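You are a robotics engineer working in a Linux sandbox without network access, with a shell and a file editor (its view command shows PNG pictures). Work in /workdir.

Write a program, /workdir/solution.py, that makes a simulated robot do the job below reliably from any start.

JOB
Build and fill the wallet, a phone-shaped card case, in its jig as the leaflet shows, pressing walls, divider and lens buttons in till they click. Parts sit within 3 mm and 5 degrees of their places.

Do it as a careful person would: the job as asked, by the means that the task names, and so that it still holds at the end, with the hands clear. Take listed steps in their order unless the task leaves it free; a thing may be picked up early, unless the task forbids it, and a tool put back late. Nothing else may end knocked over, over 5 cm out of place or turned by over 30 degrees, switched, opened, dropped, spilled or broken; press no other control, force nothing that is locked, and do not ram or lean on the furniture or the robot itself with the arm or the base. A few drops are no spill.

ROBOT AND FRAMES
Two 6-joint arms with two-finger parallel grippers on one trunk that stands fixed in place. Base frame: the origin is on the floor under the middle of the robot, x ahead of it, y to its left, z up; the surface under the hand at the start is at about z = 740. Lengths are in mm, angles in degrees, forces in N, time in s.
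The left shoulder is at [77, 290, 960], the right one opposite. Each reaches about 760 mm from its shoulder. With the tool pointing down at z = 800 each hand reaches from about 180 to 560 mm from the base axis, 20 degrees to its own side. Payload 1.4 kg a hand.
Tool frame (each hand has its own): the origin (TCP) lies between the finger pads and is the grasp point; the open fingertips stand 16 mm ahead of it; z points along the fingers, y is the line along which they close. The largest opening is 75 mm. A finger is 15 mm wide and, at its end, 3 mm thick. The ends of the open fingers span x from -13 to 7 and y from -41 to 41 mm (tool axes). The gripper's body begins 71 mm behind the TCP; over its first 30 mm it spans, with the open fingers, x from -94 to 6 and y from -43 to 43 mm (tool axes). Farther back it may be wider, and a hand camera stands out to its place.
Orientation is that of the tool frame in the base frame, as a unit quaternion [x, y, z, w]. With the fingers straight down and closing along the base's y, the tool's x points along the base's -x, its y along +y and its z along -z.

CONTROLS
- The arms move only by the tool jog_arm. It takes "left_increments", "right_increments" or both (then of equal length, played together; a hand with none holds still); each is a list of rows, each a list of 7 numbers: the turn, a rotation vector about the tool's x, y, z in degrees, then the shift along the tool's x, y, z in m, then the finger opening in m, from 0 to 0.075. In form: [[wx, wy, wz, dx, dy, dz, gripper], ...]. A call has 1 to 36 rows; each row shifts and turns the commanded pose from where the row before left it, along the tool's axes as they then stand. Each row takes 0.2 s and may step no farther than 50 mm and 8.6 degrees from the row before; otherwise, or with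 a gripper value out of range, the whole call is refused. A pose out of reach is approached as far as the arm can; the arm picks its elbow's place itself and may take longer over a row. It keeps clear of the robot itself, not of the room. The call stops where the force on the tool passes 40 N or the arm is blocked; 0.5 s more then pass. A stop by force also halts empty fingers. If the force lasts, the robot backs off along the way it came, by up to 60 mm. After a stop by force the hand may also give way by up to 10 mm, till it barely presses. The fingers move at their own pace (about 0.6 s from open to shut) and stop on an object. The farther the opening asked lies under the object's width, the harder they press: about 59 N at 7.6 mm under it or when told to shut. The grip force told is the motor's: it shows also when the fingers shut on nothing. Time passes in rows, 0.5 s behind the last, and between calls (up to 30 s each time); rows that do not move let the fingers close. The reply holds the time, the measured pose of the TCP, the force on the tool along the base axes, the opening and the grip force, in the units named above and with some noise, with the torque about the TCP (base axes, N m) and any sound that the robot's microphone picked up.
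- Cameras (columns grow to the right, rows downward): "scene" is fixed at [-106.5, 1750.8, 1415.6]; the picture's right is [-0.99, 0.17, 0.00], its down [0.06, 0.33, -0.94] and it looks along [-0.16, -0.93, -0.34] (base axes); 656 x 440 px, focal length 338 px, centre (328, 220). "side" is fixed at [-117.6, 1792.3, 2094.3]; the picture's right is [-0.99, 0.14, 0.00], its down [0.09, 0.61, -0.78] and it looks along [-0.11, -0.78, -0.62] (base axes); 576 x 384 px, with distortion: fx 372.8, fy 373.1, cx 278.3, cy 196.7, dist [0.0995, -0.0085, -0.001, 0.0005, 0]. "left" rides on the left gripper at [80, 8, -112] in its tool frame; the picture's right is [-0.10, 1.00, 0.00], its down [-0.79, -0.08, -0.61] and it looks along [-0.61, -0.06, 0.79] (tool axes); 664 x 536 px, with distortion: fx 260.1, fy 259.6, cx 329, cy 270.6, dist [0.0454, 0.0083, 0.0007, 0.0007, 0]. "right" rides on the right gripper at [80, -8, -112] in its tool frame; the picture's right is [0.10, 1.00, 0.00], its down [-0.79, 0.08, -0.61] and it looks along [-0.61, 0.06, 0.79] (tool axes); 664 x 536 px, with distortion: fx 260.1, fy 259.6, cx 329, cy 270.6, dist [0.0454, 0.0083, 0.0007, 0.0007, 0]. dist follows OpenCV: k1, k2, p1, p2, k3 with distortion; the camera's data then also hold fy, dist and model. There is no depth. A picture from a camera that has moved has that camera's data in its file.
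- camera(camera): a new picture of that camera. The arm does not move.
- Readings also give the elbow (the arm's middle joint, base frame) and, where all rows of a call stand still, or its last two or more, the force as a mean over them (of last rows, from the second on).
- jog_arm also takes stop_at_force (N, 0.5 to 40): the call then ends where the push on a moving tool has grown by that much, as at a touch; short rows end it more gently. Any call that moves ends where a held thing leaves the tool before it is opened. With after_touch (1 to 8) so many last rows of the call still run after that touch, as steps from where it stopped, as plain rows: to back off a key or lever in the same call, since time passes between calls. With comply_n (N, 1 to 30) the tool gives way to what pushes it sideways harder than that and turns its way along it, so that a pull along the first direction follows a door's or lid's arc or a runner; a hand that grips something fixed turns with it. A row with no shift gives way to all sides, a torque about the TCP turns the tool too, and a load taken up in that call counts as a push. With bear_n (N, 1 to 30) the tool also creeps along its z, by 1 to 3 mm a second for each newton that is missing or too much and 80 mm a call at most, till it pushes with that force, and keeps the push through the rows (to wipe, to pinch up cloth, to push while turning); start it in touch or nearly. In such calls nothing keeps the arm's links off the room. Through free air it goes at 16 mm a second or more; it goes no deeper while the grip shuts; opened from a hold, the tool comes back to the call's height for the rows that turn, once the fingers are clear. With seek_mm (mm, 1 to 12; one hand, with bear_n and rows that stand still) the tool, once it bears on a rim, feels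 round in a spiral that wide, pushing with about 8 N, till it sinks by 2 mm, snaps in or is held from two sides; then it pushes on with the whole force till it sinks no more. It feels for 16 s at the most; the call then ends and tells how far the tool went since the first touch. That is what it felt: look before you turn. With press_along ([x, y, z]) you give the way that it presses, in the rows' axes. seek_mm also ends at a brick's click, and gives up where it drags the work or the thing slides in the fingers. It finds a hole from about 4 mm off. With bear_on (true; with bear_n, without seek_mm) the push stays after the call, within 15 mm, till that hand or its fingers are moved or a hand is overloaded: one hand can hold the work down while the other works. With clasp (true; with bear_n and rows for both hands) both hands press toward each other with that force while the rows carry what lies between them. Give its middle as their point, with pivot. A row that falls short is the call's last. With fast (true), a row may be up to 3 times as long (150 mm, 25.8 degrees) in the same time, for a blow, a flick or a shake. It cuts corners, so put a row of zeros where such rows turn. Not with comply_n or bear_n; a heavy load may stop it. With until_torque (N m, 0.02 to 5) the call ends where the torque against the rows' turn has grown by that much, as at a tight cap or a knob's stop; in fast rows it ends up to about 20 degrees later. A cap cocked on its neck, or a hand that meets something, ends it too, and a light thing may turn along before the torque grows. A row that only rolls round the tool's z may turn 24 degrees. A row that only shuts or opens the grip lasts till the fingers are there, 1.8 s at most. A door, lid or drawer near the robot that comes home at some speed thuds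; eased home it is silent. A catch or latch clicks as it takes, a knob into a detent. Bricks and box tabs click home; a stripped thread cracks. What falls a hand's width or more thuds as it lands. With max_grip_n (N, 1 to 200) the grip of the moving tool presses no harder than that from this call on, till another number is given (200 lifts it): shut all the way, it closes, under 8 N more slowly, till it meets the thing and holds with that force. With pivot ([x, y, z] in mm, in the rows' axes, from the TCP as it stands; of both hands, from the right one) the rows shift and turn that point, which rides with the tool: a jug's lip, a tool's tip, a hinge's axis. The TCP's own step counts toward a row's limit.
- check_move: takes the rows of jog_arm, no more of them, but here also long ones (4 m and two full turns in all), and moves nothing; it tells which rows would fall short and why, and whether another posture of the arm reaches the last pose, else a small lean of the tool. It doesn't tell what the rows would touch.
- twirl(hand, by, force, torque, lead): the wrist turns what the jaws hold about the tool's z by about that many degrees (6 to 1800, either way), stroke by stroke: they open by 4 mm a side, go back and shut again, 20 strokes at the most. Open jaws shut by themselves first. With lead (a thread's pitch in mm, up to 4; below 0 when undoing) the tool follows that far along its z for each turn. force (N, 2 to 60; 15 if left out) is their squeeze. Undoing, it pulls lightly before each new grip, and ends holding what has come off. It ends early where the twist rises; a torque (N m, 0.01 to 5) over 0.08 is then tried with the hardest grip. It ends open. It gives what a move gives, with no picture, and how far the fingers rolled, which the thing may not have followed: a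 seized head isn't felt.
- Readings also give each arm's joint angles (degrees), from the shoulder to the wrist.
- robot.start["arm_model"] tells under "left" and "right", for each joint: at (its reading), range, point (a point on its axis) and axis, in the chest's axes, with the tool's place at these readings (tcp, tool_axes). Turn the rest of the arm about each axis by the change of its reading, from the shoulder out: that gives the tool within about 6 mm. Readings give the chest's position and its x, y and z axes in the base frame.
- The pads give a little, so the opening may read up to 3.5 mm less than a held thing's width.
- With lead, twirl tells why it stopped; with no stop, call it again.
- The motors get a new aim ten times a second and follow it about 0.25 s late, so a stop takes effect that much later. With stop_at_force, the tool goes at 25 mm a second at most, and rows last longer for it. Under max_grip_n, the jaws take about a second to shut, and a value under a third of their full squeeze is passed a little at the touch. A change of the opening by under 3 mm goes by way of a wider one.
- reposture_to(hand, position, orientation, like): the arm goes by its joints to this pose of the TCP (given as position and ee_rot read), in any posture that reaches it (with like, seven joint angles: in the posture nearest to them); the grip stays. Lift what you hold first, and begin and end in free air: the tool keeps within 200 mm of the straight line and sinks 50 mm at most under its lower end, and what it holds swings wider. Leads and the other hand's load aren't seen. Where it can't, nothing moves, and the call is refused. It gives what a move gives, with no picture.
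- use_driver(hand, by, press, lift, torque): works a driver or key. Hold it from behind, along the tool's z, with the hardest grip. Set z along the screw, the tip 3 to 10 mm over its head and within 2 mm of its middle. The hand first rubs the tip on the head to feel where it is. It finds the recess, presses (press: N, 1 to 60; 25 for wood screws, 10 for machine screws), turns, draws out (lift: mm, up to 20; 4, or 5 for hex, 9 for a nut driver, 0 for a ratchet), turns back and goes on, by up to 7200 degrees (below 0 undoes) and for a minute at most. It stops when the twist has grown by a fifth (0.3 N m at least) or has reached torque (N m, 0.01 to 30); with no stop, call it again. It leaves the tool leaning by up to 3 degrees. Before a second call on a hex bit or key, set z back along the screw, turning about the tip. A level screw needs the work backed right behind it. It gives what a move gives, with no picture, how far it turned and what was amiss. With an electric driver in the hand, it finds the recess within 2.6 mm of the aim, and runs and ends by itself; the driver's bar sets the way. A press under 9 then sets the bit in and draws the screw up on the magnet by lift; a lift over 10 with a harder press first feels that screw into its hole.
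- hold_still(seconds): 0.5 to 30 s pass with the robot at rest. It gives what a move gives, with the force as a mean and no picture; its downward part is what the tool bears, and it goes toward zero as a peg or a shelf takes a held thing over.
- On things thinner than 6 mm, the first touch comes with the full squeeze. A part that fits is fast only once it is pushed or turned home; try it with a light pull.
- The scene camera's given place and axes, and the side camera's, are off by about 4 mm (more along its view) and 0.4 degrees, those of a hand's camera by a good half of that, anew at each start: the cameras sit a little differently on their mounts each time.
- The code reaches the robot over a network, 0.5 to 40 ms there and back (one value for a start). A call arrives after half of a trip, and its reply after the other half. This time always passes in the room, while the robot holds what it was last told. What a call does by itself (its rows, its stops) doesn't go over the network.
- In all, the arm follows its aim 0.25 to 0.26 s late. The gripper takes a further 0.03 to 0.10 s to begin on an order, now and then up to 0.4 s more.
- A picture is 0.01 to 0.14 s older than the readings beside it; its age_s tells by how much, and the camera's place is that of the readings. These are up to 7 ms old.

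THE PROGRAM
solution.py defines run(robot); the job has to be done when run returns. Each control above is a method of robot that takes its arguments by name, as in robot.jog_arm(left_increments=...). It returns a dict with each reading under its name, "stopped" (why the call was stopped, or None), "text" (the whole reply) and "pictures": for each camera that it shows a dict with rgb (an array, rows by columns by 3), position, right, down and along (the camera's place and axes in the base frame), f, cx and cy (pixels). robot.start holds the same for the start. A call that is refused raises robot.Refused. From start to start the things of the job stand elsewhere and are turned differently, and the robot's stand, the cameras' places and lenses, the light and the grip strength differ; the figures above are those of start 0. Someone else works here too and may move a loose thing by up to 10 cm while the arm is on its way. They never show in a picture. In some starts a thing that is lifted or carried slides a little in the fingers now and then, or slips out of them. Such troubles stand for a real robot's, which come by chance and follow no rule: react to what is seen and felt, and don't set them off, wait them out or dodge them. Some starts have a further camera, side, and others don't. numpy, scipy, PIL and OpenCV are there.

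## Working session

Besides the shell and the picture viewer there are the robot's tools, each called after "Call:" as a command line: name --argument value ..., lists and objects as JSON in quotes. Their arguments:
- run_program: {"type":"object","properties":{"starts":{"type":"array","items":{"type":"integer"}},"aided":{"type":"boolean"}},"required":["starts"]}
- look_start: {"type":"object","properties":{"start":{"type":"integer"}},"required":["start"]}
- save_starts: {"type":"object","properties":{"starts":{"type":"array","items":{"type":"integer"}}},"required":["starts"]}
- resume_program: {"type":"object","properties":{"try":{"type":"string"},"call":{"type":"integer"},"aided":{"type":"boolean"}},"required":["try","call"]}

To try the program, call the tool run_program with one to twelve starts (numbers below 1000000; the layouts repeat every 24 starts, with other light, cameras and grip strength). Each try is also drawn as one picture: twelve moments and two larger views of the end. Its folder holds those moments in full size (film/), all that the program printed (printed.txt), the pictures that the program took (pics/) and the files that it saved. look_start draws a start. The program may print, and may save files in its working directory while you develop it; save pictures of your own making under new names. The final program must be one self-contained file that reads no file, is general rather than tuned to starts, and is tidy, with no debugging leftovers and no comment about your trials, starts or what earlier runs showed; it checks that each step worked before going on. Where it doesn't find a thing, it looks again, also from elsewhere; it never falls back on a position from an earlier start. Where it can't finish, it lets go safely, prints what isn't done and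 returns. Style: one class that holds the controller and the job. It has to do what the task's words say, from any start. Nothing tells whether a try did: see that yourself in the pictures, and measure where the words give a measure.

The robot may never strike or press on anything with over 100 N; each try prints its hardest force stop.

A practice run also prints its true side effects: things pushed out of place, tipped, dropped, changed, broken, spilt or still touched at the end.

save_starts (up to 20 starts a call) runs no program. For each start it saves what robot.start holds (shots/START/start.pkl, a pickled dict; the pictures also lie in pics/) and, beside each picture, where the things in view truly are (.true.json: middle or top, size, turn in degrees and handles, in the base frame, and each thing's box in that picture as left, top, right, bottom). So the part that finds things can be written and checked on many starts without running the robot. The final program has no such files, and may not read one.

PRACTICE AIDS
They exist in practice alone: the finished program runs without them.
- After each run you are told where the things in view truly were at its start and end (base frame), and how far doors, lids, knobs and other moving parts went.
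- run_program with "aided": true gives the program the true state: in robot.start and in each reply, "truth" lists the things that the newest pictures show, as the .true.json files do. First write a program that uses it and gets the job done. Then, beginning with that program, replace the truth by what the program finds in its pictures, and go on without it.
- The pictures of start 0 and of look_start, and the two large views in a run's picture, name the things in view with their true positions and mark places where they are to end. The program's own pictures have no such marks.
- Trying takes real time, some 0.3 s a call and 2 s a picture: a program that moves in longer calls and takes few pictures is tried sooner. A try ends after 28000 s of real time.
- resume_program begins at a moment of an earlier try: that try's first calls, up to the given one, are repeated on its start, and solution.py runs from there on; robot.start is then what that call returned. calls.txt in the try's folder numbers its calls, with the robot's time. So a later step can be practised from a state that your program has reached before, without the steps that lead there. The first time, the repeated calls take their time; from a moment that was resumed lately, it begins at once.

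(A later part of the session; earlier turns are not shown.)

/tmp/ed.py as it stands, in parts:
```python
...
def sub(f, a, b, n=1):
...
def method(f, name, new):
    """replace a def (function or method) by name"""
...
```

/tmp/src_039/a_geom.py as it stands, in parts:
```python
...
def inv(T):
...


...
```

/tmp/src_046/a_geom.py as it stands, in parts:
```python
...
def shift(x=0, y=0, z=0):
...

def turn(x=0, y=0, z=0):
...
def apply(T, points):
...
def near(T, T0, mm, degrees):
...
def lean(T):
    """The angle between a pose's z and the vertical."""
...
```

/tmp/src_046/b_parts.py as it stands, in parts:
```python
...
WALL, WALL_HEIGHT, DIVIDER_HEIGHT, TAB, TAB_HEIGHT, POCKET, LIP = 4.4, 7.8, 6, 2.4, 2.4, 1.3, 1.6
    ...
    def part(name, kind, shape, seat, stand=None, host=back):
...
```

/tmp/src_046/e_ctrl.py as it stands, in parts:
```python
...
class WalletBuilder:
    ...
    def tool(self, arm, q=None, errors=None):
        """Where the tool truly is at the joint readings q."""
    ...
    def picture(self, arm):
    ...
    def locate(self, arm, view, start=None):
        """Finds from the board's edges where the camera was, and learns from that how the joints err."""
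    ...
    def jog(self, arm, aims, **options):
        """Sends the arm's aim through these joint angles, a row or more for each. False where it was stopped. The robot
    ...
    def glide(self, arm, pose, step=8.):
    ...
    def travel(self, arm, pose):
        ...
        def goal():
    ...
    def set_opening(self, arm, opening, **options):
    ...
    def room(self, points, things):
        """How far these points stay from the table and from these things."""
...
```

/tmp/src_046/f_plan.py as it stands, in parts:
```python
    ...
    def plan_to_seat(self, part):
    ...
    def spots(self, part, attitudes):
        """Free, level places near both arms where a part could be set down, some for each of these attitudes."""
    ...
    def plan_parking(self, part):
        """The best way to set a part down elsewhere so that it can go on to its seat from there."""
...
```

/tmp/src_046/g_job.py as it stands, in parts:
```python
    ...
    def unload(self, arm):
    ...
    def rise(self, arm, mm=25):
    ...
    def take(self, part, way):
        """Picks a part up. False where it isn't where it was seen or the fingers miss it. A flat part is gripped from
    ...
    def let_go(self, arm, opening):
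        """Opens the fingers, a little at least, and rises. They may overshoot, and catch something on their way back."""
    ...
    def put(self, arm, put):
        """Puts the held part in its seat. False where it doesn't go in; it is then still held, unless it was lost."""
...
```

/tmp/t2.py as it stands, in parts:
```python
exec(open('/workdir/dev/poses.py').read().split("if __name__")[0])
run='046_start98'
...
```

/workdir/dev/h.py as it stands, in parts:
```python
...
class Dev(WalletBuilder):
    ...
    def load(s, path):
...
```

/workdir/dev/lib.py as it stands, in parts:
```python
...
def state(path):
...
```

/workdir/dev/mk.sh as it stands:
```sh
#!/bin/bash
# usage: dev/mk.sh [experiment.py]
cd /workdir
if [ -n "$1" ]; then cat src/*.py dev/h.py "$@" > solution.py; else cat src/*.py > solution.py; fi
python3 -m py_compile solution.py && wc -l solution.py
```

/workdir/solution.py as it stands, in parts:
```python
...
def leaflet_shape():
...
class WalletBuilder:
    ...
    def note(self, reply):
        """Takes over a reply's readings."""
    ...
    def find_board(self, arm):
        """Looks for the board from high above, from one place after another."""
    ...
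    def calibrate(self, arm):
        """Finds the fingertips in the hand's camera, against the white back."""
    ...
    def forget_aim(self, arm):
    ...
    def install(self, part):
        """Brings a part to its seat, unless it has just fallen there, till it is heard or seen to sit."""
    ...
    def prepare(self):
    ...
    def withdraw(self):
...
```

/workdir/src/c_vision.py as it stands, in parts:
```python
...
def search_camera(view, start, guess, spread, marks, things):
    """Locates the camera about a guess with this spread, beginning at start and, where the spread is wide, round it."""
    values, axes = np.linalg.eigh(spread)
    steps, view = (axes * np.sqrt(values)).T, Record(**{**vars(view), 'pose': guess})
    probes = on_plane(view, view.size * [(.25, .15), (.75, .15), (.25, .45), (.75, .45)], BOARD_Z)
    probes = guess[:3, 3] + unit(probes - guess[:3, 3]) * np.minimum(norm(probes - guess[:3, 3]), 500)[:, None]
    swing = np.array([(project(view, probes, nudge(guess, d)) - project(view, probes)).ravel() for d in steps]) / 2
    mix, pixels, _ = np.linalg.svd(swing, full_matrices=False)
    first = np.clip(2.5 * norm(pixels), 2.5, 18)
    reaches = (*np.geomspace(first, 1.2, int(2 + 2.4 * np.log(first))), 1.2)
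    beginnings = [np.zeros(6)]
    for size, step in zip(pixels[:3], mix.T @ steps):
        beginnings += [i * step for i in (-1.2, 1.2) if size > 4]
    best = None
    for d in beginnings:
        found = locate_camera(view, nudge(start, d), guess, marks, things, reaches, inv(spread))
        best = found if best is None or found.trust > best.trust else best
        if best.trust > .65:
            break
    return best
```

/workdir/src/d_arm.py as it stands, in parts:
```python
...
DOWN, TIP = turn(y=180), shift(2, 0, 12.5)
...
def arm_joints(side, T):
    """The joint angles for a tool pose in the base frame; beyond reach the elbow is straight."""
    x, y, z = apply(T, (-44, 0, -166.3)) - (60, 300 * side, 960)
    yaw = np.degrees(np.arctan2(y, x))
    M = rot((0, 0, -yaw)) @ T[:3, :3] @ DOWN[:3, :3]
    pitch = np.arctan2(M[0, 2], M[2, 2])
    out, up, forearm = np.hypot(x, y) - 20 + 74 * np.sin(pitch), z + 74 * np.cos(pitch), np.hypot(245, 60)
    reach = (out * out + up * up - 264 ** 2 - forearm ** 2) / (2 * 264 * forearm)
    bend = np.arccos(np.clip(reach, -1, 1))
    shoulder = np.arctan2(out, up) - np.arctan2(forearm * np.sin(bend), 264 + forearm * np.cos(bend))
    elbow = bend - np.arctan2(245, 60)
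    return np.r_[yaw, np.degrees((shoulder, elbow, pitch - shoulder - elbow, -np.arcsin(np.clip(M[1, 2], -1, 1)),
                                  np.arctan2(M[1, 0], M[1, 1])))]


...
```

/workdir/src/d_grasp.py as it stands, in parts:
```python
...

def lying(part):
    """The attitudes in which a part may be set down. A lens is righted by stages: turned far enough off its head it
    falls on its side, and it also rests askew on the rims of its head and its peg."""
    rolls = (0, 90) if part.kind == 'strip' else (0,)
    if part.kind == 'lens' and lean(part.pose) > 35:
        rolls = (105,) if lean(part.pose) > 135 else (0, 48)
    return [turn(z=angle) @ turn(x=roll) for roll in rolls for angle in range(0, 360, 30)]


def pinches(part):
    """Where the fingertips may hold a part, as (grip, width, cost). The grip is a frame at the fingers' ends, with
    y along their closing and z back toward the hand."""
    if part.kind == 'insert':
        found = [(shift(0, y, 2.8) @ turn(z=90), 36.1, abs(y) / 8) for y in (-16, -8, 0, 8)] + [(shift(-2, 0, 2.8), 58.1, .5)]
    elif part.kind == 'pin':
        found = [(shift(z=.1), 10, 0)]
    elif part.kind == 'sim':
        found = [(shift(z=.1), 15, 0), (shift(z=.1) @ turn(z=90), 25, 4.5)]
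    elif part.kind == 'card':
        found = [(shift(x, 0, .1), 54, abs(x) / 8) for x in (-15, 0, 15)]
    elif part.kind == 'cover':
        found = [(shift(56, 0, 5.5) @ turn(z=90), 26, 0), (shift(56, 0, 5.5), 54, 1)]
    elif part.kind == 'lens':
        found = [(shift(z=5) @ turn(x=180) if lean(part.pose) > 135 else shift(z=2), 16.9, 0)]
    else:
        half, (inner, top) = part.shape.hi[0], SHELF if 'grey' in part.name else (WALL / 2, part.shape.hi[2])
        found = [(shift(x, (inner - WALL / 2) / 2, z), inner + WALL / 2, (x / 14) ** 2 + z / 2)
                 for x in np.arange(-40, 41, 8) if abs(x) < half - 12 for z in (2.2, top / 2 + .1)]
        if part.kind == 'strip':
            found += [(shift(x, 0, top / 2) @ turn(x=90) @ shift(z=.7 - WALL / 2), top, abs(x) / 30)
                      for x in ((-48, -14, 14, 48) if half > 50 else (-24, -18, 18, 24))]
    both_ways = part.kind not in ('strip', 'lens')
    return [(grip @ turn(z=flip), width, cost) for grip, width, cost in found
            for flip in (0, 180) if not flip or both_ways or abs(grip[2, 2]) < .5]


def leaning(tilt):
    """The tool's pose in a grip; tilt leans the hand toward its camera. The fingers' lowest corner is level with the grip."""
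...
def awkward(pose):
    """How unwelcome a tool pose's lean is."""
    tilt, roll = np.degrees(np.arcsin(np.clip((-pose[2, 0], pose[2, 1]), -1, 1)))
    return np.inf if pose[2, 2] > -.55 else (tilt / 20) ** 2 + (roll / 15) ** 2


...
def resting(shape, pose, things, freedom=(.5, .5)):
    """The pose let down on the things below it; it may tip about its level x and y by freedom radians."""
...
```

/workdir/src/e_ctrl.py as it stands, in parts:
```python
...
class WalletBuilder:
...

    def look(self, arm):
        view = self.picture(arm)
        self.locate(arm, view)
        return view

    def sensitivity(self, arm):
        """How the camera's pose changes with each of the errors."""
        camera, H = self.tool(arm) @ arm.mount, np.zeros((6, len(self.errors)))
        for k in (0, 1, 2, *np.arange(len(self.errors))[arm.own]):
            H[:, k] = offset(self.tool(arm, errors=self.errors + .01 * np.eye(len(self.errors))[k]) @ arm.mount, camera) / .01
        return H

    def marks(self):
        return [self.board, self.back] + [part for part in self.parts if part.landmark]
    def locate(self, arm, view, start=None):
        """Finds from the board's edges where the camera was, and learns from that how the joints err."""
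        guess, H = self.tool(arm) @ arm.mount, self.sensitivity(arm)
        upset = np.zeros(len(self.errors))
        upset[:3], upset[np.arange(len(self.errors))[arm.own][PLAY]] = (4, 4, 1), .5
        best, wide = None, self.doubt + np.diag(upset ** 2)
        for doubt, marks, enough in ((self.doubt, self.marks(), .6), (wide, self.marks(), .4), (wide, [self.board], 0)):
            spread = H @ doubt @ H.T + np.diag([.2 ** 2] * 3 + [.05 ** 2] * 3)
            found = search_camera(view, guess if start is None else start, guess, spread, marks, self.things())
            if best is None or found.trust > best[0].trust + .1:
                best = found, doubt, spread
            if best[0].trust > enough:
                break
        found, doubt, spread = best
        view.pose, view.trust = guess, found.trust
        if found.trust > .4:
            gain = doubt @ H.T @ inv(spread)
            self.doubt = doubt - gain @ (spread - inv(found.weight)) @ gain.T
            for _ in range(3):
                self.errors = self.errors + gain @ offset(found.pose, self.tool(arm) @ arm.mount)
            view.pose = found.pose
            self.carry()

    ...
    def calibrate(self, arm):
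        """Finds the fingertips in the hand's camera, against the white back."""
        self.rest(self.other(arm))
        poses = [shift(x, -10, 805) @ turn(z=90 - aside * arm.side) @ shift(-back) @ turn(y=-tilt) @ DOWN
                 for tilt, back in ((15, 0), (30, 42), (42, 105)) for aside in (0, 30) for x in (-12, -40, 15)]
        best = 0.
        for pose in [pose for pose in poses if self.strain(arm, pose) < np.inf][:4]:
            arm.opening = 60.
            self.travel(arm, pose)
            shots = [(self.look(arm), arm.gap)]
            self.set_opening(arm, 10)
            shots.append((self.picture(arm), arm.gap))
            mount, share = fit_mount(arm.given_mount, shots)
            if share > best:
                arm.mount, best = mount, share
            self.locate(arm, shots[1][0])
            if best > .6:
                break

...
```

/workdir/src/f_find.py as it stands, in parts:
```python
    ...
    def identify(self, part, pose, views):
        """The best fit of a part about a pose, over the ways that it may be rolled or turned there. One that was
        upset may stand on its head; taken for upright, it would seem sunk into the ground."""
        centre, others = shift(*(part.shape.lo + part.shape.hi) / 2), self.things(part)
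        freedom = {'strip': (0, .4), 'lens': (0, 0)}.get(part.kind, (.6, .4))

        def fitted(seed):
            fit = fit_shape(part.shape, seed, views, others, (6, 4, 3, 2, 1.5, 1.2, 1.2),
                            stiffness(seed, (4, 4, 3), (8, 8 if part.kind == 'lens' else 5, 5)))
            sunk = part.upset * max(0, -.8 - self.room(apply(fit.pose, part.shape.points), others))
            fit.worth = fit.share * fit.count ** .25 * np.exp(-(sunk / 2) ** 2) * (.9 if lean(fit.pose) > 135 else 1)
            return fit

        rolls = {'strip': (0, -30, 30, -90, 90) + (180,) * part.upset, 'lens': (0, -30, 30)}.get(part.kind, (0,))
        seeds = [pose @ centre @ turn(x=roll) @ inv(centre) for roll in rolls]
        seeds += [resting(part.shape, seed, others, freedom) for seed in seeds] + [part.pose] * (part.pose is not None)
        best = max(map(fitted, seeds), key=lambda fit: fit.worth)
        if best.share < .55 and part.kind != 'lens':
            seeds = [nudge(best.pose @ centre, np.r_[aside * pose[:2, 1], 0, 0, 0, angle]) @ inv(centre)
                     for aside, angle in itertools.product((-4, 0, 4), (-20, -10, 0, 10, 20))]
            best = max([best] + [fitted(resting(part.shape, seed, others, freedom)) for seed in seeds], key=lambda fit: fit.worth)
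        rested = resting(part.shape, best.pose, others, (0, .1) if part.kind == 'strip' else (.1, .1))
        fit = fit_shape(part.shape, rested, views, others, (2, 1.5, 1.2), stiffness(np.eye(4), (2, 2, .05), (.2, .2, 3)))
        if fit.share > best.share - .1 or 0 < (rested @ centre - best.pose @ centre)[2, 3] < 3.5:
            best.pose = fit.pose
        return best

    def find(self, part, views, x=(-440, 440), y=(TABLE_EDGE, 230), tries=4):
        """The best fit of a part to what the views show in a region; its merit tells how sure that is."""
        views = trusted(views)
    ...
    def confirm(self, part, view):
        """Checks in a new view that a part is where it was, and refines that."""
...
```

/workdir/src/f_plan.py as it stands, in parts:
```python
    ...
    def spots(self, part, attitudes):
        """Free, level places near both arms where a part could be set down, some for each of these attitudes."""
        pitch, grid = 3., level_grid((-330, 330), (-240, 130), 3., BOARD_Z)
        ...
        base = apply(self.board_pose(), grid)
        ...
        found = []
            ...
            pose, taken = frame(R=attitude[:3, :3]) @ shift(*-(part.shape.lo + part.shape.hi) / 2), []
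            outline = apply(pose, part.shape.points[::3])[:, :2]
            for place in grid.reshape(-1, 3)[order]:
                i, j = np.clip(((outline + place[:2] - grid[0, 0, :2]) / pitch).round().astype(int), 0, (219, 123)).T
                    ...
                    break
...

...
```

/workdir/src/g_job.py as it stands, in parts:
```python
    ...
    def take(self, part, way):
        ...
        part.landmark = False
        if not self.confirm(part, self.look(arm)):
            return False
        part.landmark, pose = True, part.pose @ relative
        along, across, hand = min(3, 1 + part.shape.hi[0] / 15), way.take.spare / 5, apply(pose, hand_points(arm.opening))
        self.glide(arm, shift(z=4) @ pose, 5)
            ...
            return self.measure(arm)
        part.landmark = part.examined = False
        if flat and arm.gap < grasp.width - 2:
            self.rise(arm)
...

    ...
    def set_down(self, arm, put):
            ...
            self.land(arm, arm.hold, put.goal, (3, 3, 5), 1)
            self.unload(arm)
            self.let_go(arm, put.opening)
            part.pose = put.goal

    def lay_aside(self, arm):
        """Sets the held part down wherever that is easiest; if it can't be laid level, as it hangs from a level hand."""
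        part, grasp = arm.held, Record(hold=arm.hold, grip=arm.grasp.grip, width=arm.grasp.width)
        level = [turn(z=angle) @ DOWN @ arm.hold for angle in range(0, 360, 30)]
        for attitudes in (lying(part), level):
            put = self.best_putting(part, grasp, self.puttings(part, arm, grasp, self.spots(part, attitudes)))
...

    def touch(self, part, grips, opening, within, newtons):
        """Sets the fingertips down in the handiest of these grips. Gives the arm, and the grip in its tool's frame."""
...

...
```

```bash
cd /workdir; cat > /tmp/p3.py <<'EOF'
exec(open('/workdir/dev/ed.py').read())
# arm: stay clear of the straight elbow
sub('src/d_arm.py',"beyond reach the elbow is straight.","beyond reach the elbow is all but straight.")
sub('src/d_arm.py',"bend = np.arccos(np.clip(reach, -1, 1))","bend = np.arccos(np.clip(reach, -1, .99))")
method('src/e_ctrl.py','look','''
    def look(self, arm):
        """A located picture. One that is far from what the joints say is taken again after a pause."""
        errors, doubt, tip = self.errors, self.doubt, self.tool(arm) @ TIP
        view = self.picture(arm)
        self.locate(arm, view)
        if not near(self.tool(arm) @ TIP, tip, 8, 5):
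            self.errors, self.doubt = errors, doubt
            self.jog(arm, [arm.aim] * 5)
            view = self.picture(arm)
            self.locate(arm, view)
        return view
''')
sub('src/e_ctrl.py','''        best, wide = None, self.doubt + np.diag(upset ** 2)
        for doubt, marks, enough in ((self.doubt, self.marks(), .6), (wide, self.marks(), .4), (wide, [self.board], 0)):
            spread''','''        best = None
        for size, marks, better, enough in ((0, self.marks(), 0, .6), (1, self.marks(), .1, .4), (1, [self.board], .1, .4),
                                            (3, self.marks(), .35, 0)):
            doubt = self.doubt + np.diag((size * upset) ** 2)
            spread''')
sub('src/e_ctrl.py',"found.trust > best[0].trust + .1:\n                best = found, doubt","found.trust > max(best[0].trust, .3) + better:\n                best = found, doubt")
# never shut the fingers while low; lay down what they catch
sub('src/g_job.py','''        if not self.confirm(part, self.look(arm)):
            return False
''','''        if not self.confirm(part, self.look(arm)):
            self.rise(arm, 35)
            return False
''')
sub('src/e_ctrl.py','''            self.travel(arm, pose)
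            return self.look(arm)
''','''            self.travel(arm, pose)
            if arm.gap > arm.opening + 4 and arm.squeeze > 4:
                self.shed(arm)
                self.travel(arm, pose)
            return self.look(arm)
''')
sub('src/g_job.py','''    def touch(self, part, grips''','''    def shed(self, arm):
        """Lays down what the fingers have caught by chance."""
        for spot in self.spots(self.parts[0], [np.eye(4)])[:1]:
            self.travel(arm, shift(z=4) @ spot @ turn(z=90) @ leaning(0))
        self.let_go(arm, arm.gap + 10)

    def touch(self, part, grips''')
# upside-down end walls
sub('src/f_find.py','''        upset may stand on its head; taken for upright, it would seem sunk into the ground."""''','''        upset may stand on its head; taken the wrong way up, it would seem to be sunk into the ground or to float."""''')
sub('src/f_find.py','''            sunk = part.upset * max(0, -.8 - self.room(apply(fit.pose, part.shape.points), others))
            fit.worth = fit.share * fit.count ** .25 * np.exp(-(sunk / 2) ** 2) * (.9 if lean(fit.pose) > 135 else 1)
''','''            room, on_head = self.room(apply(fit.pose, part.shape.points), others), lean(fit.pose) > 135
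            amiss = max(0, part.upset * (-.8 - room), (on_head and part.kind == 'end') * (room - .8))
            fit.worth = fit.share * fit.count ** .25 * np.exp(-(amiss / 2) ** 2) * (.9 if on_head else 1)
''')
sub('src/f_find.py','''        seeds += [resting(part.shape, seed, others, freedom) for seed in seeds] + ''','''        if part.kind == 'end' and part.upset:
            seeds.append(pose @ shift(z=WALL_HEIGHT) @ turn(y=180))
        seeds += [resting(part.shape, seed, others, freedom) for seed in seeds] + ''')
sub('src/f_find.py','''            best.pose = fit.pose
        return best
''','''            best.pose = fit.pose
        if part.kind == 'card' and best.pose[0, 0] < 0:    # it looks the same either way round, and hardly turns in a fall
            best.pose = best.pose @ turn(z=180)
        return best
''')
sub('src/g_job.py','''        part.landmark = part.examined = False
        if flat and''','''        part.landmark, part.examined, part.upset = False, False, True
        if flat and''')
method('src/d_grasp.py','lying','''
def lying(part):
    """The attitudes in which a part may be set down. An end wall that lies on its head is stood on one arm, and leant
    so that it falls over the right way. A lens is righted by stages: turned far enough off its head it falls on its
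    side, and it also rests askew on the rims of its head and its peg."""
    tips = [turn(x=roll) for roll in ((0, 90) if part.kind == 'strip' else (0,))]
    if part.kind == 'end' and lean(part.pose) > 135:
        tips = [turn(y=-75), turn(y=75)]
    if part.kind == 'lens' and lean(part.pose) > 35:
        tips = [turn(x=roll) for roll in ((105,) if lean(part.pose) > 135 else (0, 48))]
    return [turn(z=angle) @ tip for tip in tips for angle in range(0, 360, 30)]
''')
sub('src/d_grasp.py','''        if part.kind == 'strip':
            found +=''','''        if part.kind == 'end' and lean(part.pose) > 135:
            found = [(shift(x, (inner - WALL / 2) / 2, top - 2.2) @ turn(x=180), inner + WALL / 2, 0) for x in (-22, 22)]
        if part.kind == 'strip':
            found +=''')
sub('src/d_grasp.py',"return np.inf if pose[2, 2] > -.55 else","return np.inf if pose[2, 2] > -.48 else")
sub('src/f_plan.py','''            outline = apply(pose, part.shape.points[::3])[:, :2]
''','''            points = apply(pose, part.shape.points[::3])
            fallen = points[:, :2] - np.outer(points[:, 2] - points[:, 2].min(), attitude[:2, 2])
            outline = np.vstack([points[:, :2], fallen])
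''')
sub('src/g_job.py','''            self.unload(arm)
            self.let_go(arm, put.opening)
            part.pose = put.goal
''','''            self.unload(arm)
            if part.kind == 'end' and lean(put.goal) > 45:
                arm.held = None
                self.set_opening(arm, put.opening)
                self.glide(arm, self.tool(arm) @ shift(z=-70), 5)
            else:
                self.let_go(arm, put.opening)
            part.pose = put.goal
''')
EOF
python3 /tmp/p3.py; cat > /tmp/t.py <<'EOF'
exec(open('/workdir/dev/poses.py').read().split("if __name__")[0])
w=state('045_start97/k8'); part=w.parts[8]; part.upset=True
w.errors[:2]=425,-95
for p in w.parts[12:]: p.pose=None
V=pickle.load(open('/tmp/v113.pkl','rb'))
for ks,(views,pose) in V.items():
    part.pose=None; c=pose[:2,3]
    f=w.find(part,views,c[0]+np.array((-70,70)),c[1]+np.array((-70,70)))
    print(ks,'merit %.2f share %.2f lean %.0f'%(f.merit,f.share,lean(f.pose)),f.pose[:3,3]); part.pose=f.pose
    if ks[0]>480:
        t=time.time(); a=w.plan_to_seat(part).cost; way=w.plan_parking(part)
        print('   seat',a,'park',way.cost,'%.0f s'%(time.time()-t))
        if way.cost<np.inf: print('   ',way.arm.name,way.grasp.grip[:3,3],'take lean %.0f'%lean(way.take.pose@DOWN),'put lean %.0f'%lean(way.put.goal@inv(way.grasp.hold)@DOWN),way.put.goal[:3,3],way.take.opening,way.put.opening)
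EOF
python3 /tmp/t.py & python3 /tmp/t2.py | tail -11; wait
```

```text
(470, 473) merit 0.94 share 0.74 lean 17 [  87.43 -143.17  742.64]
(485, 487) merit 0.84 share 0.71 lean 180 [  87.46 -137.94  747.8 ]
   seat inf park 42.5079073497315 1 s
    left [-22.    0.    5.6] take lean 45 put lean 60 [-121.99  -36.23  784.3 ] 14.4 13.4
(508, 510) merit 0.93 share 0.77 lean 180 [ 72.75 -77.32 756.8 ]
   seat inf park 77.18366157702582 2 s
    right [22.   0.   5.6] take lean 45 put lean 60 [-12.39 -91.05 784.3 ] 17.4 13.4
(745, 747) merit 0.85 share 0.74 lean 180 [110.4  -86.79 756.79]
   seat inf park 50.257494323054004 2 s
    left [22.   0.   5.6] take lean 45 put lean 60 [-69.23 -85.99 784.3 ] 21.15 7.9
69 r 0.81 tip [-104.83 -148.02  756.14] innov [ 1.01  0.53 -0.65  0.04 -0.09 -0.08] q [ 52.  45.  -0. -49.   0.  99.]
78 r 0.91 tip [ -0.18  86.14 792.66] innov [-2.78  9.82 18.27  3.43  1.51  0.35] q [ 22.  74. -60. -36.  -8. -20.]
    insert share 0.88 [ 0.02 -0.    0.06  0.09  0.03 -0.11]
80 r 0.87 tip [  7.64  68.81 754.72] innov [  5.7  -14.11 -16.07  -2.94  -1.13  -0.02] q [ 22.  79. -65. -34.  -8. -20.]
    insert share 0.83 [ 0.01  0.01  0.03  0.06  0.   -0.11]
109 r 0.86 tip [  7.33  73.63 754.76] innov [ 1.51  1.06 -0.78 -0.09 -0.07 -0.12] q [ 22.  78. -63. -36.  -8. -21.]
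    insert share 0.84 [-0.01  0.02  0.04  0.08 -0.01 -0.02]
114 r 0.10 tip [  6.06  76.24 758.55] innov [0. 0. 0. 0. 0. 0.] q [ 23.  65. -37. -56. -12. -20.]
    insert share 0.08 [ 0.31 -5.11 -0.02 -0.    0.02 -1.75]
116 r 0.56 tip [ -8.79 -20.07 834.41] innov [-8.92 -0.14 -0.15  0.28  0.   -0.9 ] q [  16.   46.  -16.  -36.   14. -107.]
118 r 0.62 tip [116.37 -23.35 835.93] innov [ 0.02  1.02  1.76  0.19  0.27 -0.67] q [  0.  42. -10. -35.  15. -90.]
```

```bash
cd /workdir; python3 - <<'EOF'
import glob,os
run='046_start113'
ks=sorted(int(os.path.basename(f).split('_')[0]) for f in glob.glob(f'/workdir/runs/{run}/pics/*.png') if not os.path.basename(f).startswith('000'))
cams=[l.split() for l in open(f'/workdir/runs/{run}/calls.txt') if 'camera' in l]
print(len(ks),len(cams),[(k,c[0]) for k,c in zip(ks,cams) if k in (485,487,508,510)])
EOF
cat > dev/e_flip.py <<'EOF'
def experiment(robot):
    if len(robot.start.get('pictures', {})) > 2:
        w = Dev(robot); w.prepare(); w.install(w.parts[0]); w.withdraw(); return
    now, robot.start = robot.start, pickle.load(open('/workdir/shots/113/start.pkl', 'rb'))
    w = Dev(robot); robot.start = now
    w.note(now)
    for arm in w.arms: w.forget_aim(arm); arm.opening = 10.
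    for p in w.parts[:8]: p.pose, p.done, p.on_stand, p.landmark = p.seat, True, False, True
    w.clicks = 4
    w.scenery = [Record(shape=leaflet_shape(), pose=shift(0, 160, 740) @ turn(x=60))]
    for arm in w.arms: w.find_board(arm)
    for arm in w.arms: w.calibrate(arm)
    part = w.parts[8]; part.pose, part.upset = shift(87, -138, 742), True
    w.parts[12].pose = shift(88, -46, 754)
    w.install(part); w.withdraw()
EOF
dev/mk.sh dev/e_flip.py
```

```text
630 630 [(485, '440'), (487, '442'), (508, '462'), (510, '464')]
2302 solution.py
```

Call:
resume_program --try "046_start113" --call 441

```text
start 113: the program ran to its end; ended at 2432 s after 619 calls; force stops 0; side effects: wl back was pushed out of place; picture: runs/048_start113/film.png
truly, at the start (base frame, mm): sim pocket insert middle [509.0, -95.0, 759.0], turned 0.0 degrees; red sim card middle [337.0, -40.0, 756.0], turned -90.0 degrees; green sim card middle [337.0, -95.0, 756.0], turned -90.0 degrees; orange eject pin middle [337.0, -153.0, 757.0], turned -90.0 degrees; yellow travel card middle [333.0, -345.0, 756.0], turned -90.0 degrees; purple travel card middle [413.0, -345.0, 756.0], turned -90.0 degrees; blue wallet cover middle [505.0, -298.0, 761.0], turned -90.0 degrees; long wall strip middle [282.0, 133.0, 745.0], turned 101.0 degrees; long wall strip middle [433.0, -145.0, 759.0], turned -109.0 degrees; white end wall middle [290.0, -183.0, 749.0], turned 180.0 degrees; grey end wall middle [337.0, 102.0, 758.0], turned -8.0 degrees; divider strip middle [388.0, 4.0, 753.0], turned -93.0 degrees; black lens button middle [257.0, -393.0, 745.0], turned -158.0 degrees; black lens button middle [379.0, -183.0, 758.0], turned 36.0 degrees; slotted wallet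 back middle [425.0, -95.0, 751.0], turned -90.0 degrees; wallet parts board middle [425.0, -95.0, 748.0], turned -90.0 degrees
truly, at the end (base frame, mm): sim pocket insert middle [314.0, -148.0, 760.0], turned 153.0 degrees; red sim card middle [307.0, -163.0, 763.0], turned 153.0 degrees; green sim card middle [316.0, -147.0, 762.0], turned 153.0 degrees; orange eject pin middle [323.0, -131.0, 763.0], turned 152.0 degrees; yellow travel card middle [333.0, -345.0, 756.0], turned -90.0 degrees; purple travel card middle [413.0, -345.0, 756.0], turned -90.0 degrees; blue wallet cover middle [505.0, -298.0, 761.0], turned -90.0 degrees; long wall strip middle [346.0, -204.0, 766.0], turned -28.0 degrees; long wall strip middle [378.0, -143.0, 765.0], turned 152.0 degrees; white end wall middle [305.0, -189.0, 785.0], turned -141.0 degrees; grey end wall middle [421.0, -204.0, 770.0], turned 152.0 degrees; divider strip middle [334.0, -159.0, 763.0], turned 152.0 degrees; slotted wallet back middle [362.0, -174.0, 761.0], turned 152.0 degrees; wallet parts board middle [425.0, -95.0, 748.0], turned -90.0 degrees
options))
              ~~~~~~~~~~~~~~~~~~^^^^^^^^^^^^^^^^^^^^^^^^^^^^^^^^^^^^^^^^^^^^^^^^^^^^^^^^^^^^^^^^^^^^^^^^^^^^^^^^^^^^
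  File "solution.py", line 2175, in call
    if len(s.calls) > s.limit: raise RuntimeError('CAP')
                               ^^^^^^^^^^^^^^^^^^^^^^^^^
RuntimeError: CAP

calls 619 real 1791 s in calls 1089 s
```

```bash
cd /workdir; ls runs | tail -3; grep -E '^>> ' runs/048_start113/live.txt | grep -v -E 'follow' | cut -c1-125 | head -75
```

```text
046_start98
046_start99
048_start113
>> calib 13 None [ 3.4  -0.29 -1.7   0.07 -0.05 -0.16]
>> calib 18 None [-1.92 -1.17  2.23  0.01 -0.13 -0.17]
>> find 23 white end wall 2 0.85/0.70 lean 180 [  87. -148.  745.] 
>> PARK 23 white end wall
>> TAKE 23 white end wall left cost 38.9 open 17 13 grip [-22.    0.    5.6] tilt 45 
>> measure 34 True changed [-0.89 -0.03 -0.03  0.24  0.04 -0.22]
>> took 34 True gap 3.1 [-0.24 -0.03  0.01  0.24  0.9  -0.22]
>> measure 36 True changed [ 0.18 -0.03 -0.    0.06 -0.01  0.05]
>> land 36 40 Fz 2.9 clicks 4 0 [-0.19 -0.6  -0.65]
>> find 49 white end wall 2 1.01/0.80 lean 173 [-100.  -60.  756.] 
>> PARK 49 white end wall
>> TAKE 49 white end wall right cost 50.3 open 17 8 grip [22.   0.   5.6] tilt 45 
>> measure 60 True changed [-0.67  0.2  -0.02 -0.14  0.03  0.26]
>> took 60 True gap 3.4 [ 0.06  0.2   0.51 -0.14  0.04  0.26]
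>> measure 62 True changed [ 0.49 -0.27  0.05 -0.22 -0.15  0.18]
>> land 62 69 Fz 5.5 clicks 4 0 [ 6.73  4.16 -0.75]
>> find 76 white end wall 2 0.10/0.37 lean 3 [  90. -115.  757.] 
>> LOSE 76 white end wall
>> find 80 white end wall 2 0.17/0.56 lean 6 [ -4. -19. 760.] 
>> find 98 white end wall 8 0.30/0.59 lean 2 [ -8. -25. 759.] 
>> find 102 white end wall 2 0.31/0.59 lean 4 [ -6. -24. 766.] 
>> TAKE 102 white end wall right cost 12.7 open 17 13 grip [8. 0. 4.] tilt 15 
>> took 111 False gap 17.1 
>> find 115 white end wall 2 0.36/0.65 lean 0 [ -4.  24. 757.] 
>> TAKE 115 white end wall right cost 7.7 open 17 13 grip [0. 0. 4.] tilt 8 
>> measure 127 True changed [-0.31 -0.02 -0.   -0.02 -0.01 -0.02]
>> took 127 True gap 3.4 [-1.74 -0.02 -0.63 -0.02  0.18 -0.02]
>> measure 136 True True False changed [ 0.27  0.09  0.    0.05 -0.    0.  ]
>> land 137 152 Fz 6.6 clicks 4 0 [2.26 2.05 1.77]
>>    at [ 2.87  0.79  2.59  0.22 -0.52 -0.14]
>> land 154 168 Fz 6.1 clicks 4 0 [1.46 0.48 1.69]
>>    at [ 1.53  0.85  2.43  0.2  -0.21  0.14]
>> land 170 181 Fz 6.5 clicks 4 0 [1.85 1.   1.97]
>>    at [ 2.09  0.67  2.56  0.17 -0.36  0.12]
>> land 183 195 Fz 5.4 clicks 4 0 [0.99 0.96 1.82]
>>    at [ 1.69  0.83  2.56  0.5  -0.31 -0.07]
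>> measure 201 True True True changed [-0.31 -0.04  0.93  0.05  0.03 -0.04]
>> land 201 213 Fz 6.4 clicks 4 0 [1.9  0.85 1.1 ]
>>    at [ 2.14  0.41  1.66 -0.07 -0.03 -0.15]
>> land 215 234 Fz 4.3 clicks 4 0 [1.32 0.66 1.5 ]
>>    at [ 2.01 -0.45  1.94 -0.28 -0.35  0.03]
>> land 236 246 Fz 4.5 clicks 4 0 [2.09 0.11 1.47]
>>    at [ 2.16 -0.08  1.88 -0.44 -0.18 -0.02]
>> land 248 265 Fz 4.7 clicks 4 0 [1.62 0.77 1.47]
>>    at [ 1.87  0.76  2.06 -0.13 -0.45  0.09]
>> measure 273 True True True changed [0. 0. 0. 0. 0. 0.]
>> land 273 284 Fz 4.8 clicks 4 0 [ 2.12 -0.2   1.23]
>>    at [ 2.29 -0.3   1.79 -0.1  -0.07 -0.14]
>> land 286 302 Fz 5.5 clicks 4 0 [0.32 0.74 1.23]
>>    at [ 0.74  0.75  1.79  0.21 -0.1   0.03]
>> land 304 314 Fz 5.1 clicks 4 0 [0.85 1.67 1.43]
>>    at [ 1.42  0.44  1.85  0.26 -0.18  0.1 ]
>> land 316 333 Fz 4.6 clicks 4 0 [2.25 0.46 1.42]
>>    at [ 2.44  0.58  1.95  0.14 -0.27 -0.13]
>> ASIDE 336
>> measure 338 True changed [-0.09  0.1   0.   -0.03  0.01  0.08]
>> land 338 350 Fz 13.3 clicks 4 0 [2.62 3.09 6.71]
>> find 371 far lens 8 0.68/0.68 lean 0 [ 297. -168.  746.] 
>> find 371 near lens 8 0.31/0.53 lean 125 [  68. -141.  758.] 
>> find 375 white end wall 2 0.19/0.55 lean 7 [101. -74. 753.] 
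>> LOSE 375 white end wall
>> find 379 white end wall 2 0.33/0.62 lean 15 [  47. -123.  760.] 
>> find 397 white end wall 8 0.15/0.49 lean 11 [ 36. -90. 760.] 
>> find 401 white end wall 2 0.14/0.45 lean 10 [ 35. -89. 759.] 
>> find 401 white end wall 8 0.15/0.49 lean 11 [ 36. -90. 760.] 
>> find 405 white end wall 2 0.13/0.42 lean 10 [ 36. -89. 762.] 
>> find 405 white end wall 8 0.00/0.06 lean 26 [ -9. -21. 761.] 
>> find 425 white end wall 8 0.14/0.41 lean 176 [  48. -125.  756.] 
>> find 429 white end wall 2 0.16/0.45 lean 13 [ 35. -89. 760.] 
>> LOSE 429 white end wall
>> find 433 white end wall 2 0.01/0.10 lean 6 [-32.  15. 760.] 
>> find 451 white end wall 8 0.00/0.08 lean 6 [-34.  17. 760.] 
>> find 471 white end wall 8 0.17/0.52 lean 10 [ 39. -83. 761.] 
>> find 475 white end wall 2 0.15/0.48 lean 9 [ 42. -78. 762.] 
>> LOSE 475 white end wall
```

```bash
cd /workdir; sed -n '/^>> measure 34/,/^>> find 76/p' runs/048_start113/live.txt | grep -v -E 'refit|converge' | cut -c1-125 | head -50; python3 - <<'EOF'
import glob,os
run='048_start113'
ks=sorted(int(os.path.basename(f).split('_')[0]) for f in glob.glob(f'/workdir/runs/{run}/pics/*.png') if not os.path.basename(f).startswith('000'))
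cams=[l.split() for l in open(f'/workdir/runs/{run}/calls.txt') if 'camera' in l]
print(len(ks),len(cams),cams[0],[(k,c[0]) for k,c in zip(ks,cams[-len(ks):])][:36])
EOF
```

```text
>> measure 34 True changed [-0.89 -0.03 -0.03  0.24  0.04 -0.22]
>> took 34 True gap 3.1 [-0.24 -0.03  0.01  0.24  0.9  -0.22]
35 jog l 20  tip [-120.    -43.79  818.92] F [-0.6  0.1  1. ] gap 3.1 49.9 
36 look l trust 0.82 innov [-0.36 -0.08 -2.49  0.53 -0.65  0.39]
>> measure 36 True changed [ 0.18 -0.03 -0.    0.06 -0.01  0.05]
37 jog l 5  tip [-115.78  -41.65  811.  ] F [-0.3  1.4  1.6] gap 3.1 49.6 
38 jog l 5  tip [-115.82  -40.28  811.12] F [-0.2  0.6  0.1] gap 3.1 49.8 
39 look l trust 0.82 innov [ 0.62 -0.68 -0.08  0.04 -0.03 -0.12]
40 jog l 5  tip [-117.97  -42.02  804.67] F [0.  1.5 2.9] gap 3.1 49.9 
>> land 36 40 Fz 2.9 clicks 4 0 [-0.19 -0.6  -0.65]
41 jog l 2  tip [-117.18  -42.24  805.64] F [-0.3 -0.6 -0.2] gap 3.1 50.2 
42 jog l 1  tip [-117.9   -42.55  805.06] F [ 0.4 -0.3  0. ] gap 13.4 0.1 
43 jog l 16  tip [-88.89 -91.9  842.46] F [ 0.1 -1.9 -0.9] gap 13.4 0.0  left hand out of reach, approached as far as the arm
44 jog l 2  tip [-88.07 -91.5  844.88] F [-0.2  3.7  0.6] gap 10.1 0.1 
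46 jog l 11  tip [-93.33 -64.67 825.61] F [-0.2  0.3 -0.9] gap 10.1 0.1 
47 look l trust 0.75 innov [ 0.76 -0.71  0.95  0.32  0.18 -0.04]
48 jog l 9  tip [-112.87  -42.33  841.9 ] F [ 1.5 -2.3  0.8] gap 10.1 0.0 
49 look l trust 0.77 innov [-0.81  0.67  1.11  0.26  0.09 -0.03]
>> find 49 white end wall 2 1.01/0.80 lean 173 [-100.  -60.  756.] 
>> PARK 49 white end wall
>> TAKE 49 white end wall right cost 50.3 open 17 8 grip [22.   0.   5.6] tilt 45 
50 jog l 14  tip [-433.66 -167.32  948.23] F [ 1.1 -0.4  0.3] gap 10.1 0.0 
51 jog r 16  tip [-91.66 -83.05 775.98] F [-1.  -0.6  0.4] gap 17.1 0.1 
52 look r trust 0.69 innov [ 0.45 -2.14 -2.44 -0.09 -0.7  -0.13]
53 jog r 4  tip [-91.87 -84.81 761.9 ] F [-0.3 -0.1  0.1] gap 17.1 0.1 
54 look r trust 0.62 innov [ 0.26  0.49 -0.27  0.06 -0.1  -0.04]
55 jog r 5  tip [-93.7  -83.85 760.68] F [ 1.   0.  -0.1] gap 17.1 0.1 
56 look r trust 0.62 innov [ 0.46 -0.03 -0.33 -0.06 -0.11  0.02]
57 jog r 1 {'max_grip_n': 6} tip [-92.81 -83.78 761.16] F [-1.  -0.7  0.7] gap 3.9 7.5 
58 jog r 1 {'max_grip_n': 50} tip [-92.88 -83.85 761.18] F [-0.5 -1.2  2. ] gap 3.4 50.2 
59 jog r 6  tip [-93.28 -83.12 782.53] F [ 0.2 -1.  -1.8] gap 3.4 50.3 
60 look r trust 0.69 innov [ 0.12 -0.77 -0.2  -0.04 -0.1   0.07]
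>> measure 60 True changed [-0.67  0.2  -0.02 -0.14  0.03  0.26]
>> took 60 True gap 3.4 [ 0.06  0.2   0.51 -0.14  0.04  0.26]
61 jog r 21  tip [ 68.71 -87.39 818.71] F [-2.3  0.6  0.7] gap 3.1 50.0 
62 look r trust 0.85 innov [ 1.55  3.21 -0.27  0.78  0.08  0.05]
>> measure 62 True changed [ 0.49 -0.27  0.05 -0.22 -0.15  0.18]
63 jog r 5  tip [ 68.3  -81.92 814.95] F [-0.5  0.5  0.1] gap 3.1 50.2 
64 look r trust 0.85 innov [ 1.01  0.92  0.06  0.21  0.05 -0.18]
65 jog r 5  tip [ 68.01 -81.68 815.2 ] F [-0.6 -0.4  0.2] gap 3.1 49.7 
66 look r trust 0.85 innov [ 0.12 -0.04 -0.09 -0.04 -0.02 -0.02]
67 jog r 5  tip [ 68.32 -82.95 810.76] F [ 0.2 -0.9  5.2] gap 3.1 50.0 
68 jog r 2  tip [ 68.03 -82.94 810.67] F [ 0.1 -2.3  3.9] gap 3.1 49.9 
69 jog r 2  tip [ 67.91 -82.86 810.45] F [ 0.2 -0.9  5.5] gap 3.1 49.9 
>> land 62 69 Fz 5.5 clicks 4 0 [ 6.73  4.16 -0.75]
70 jog r 2  tip [ 67.5  -82.11 811.78] F [-1.7  0.   0.7] gap 3.1 49.5 
71 jog r 1  tip [ 67.59 -82.12 811.89] F [-1.4 -0.1 -0.3] gap 8.4 0.1 
72 jog r 16  tip [121.21 -48.96 834.96] F [-1.9  0.7  1. ] gap 8.4 0.1 
73 jog r 10  tip [ 88.42 -59.3  828.12] F [2.  0.3 0.2] gap 8.4 0.0 
74 look r trust 0.80 innov [-0.44  0.02  1.15  0.22  0.13  0.05]
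229 384 ['5', '6.5', 's', 'camera'] [(492, '446'), (496, '449'), (499, '452'), (501, '454'), (504, '457'), (506, '459'), (508, '461'), (511, '464'), (515, '467'), (517, '469'), (519, '471'), (523, '475'), (525, '477'), (528, '480'), (536, '488'), (538, '490'), (542, '493'), (544, '495'), (546, '497'), (550, '501'), (552, '503'), (554, '505'), (556, '507'), (564, '515'), (566, '517'), (569, '519'), (571, '521'), (573, '523'), (576, '526'), (578, '528'), (580, '530'), (583, '533'), (585, '535'), (587, '537'), (589, '539'), (592, '541')]
```

```bash
cd /workdir; CROP=100,20,564,380 W=400 N=4 python3 dev/sheet.py 048_start113 528-538 550-569
```

```text
(no output)
```

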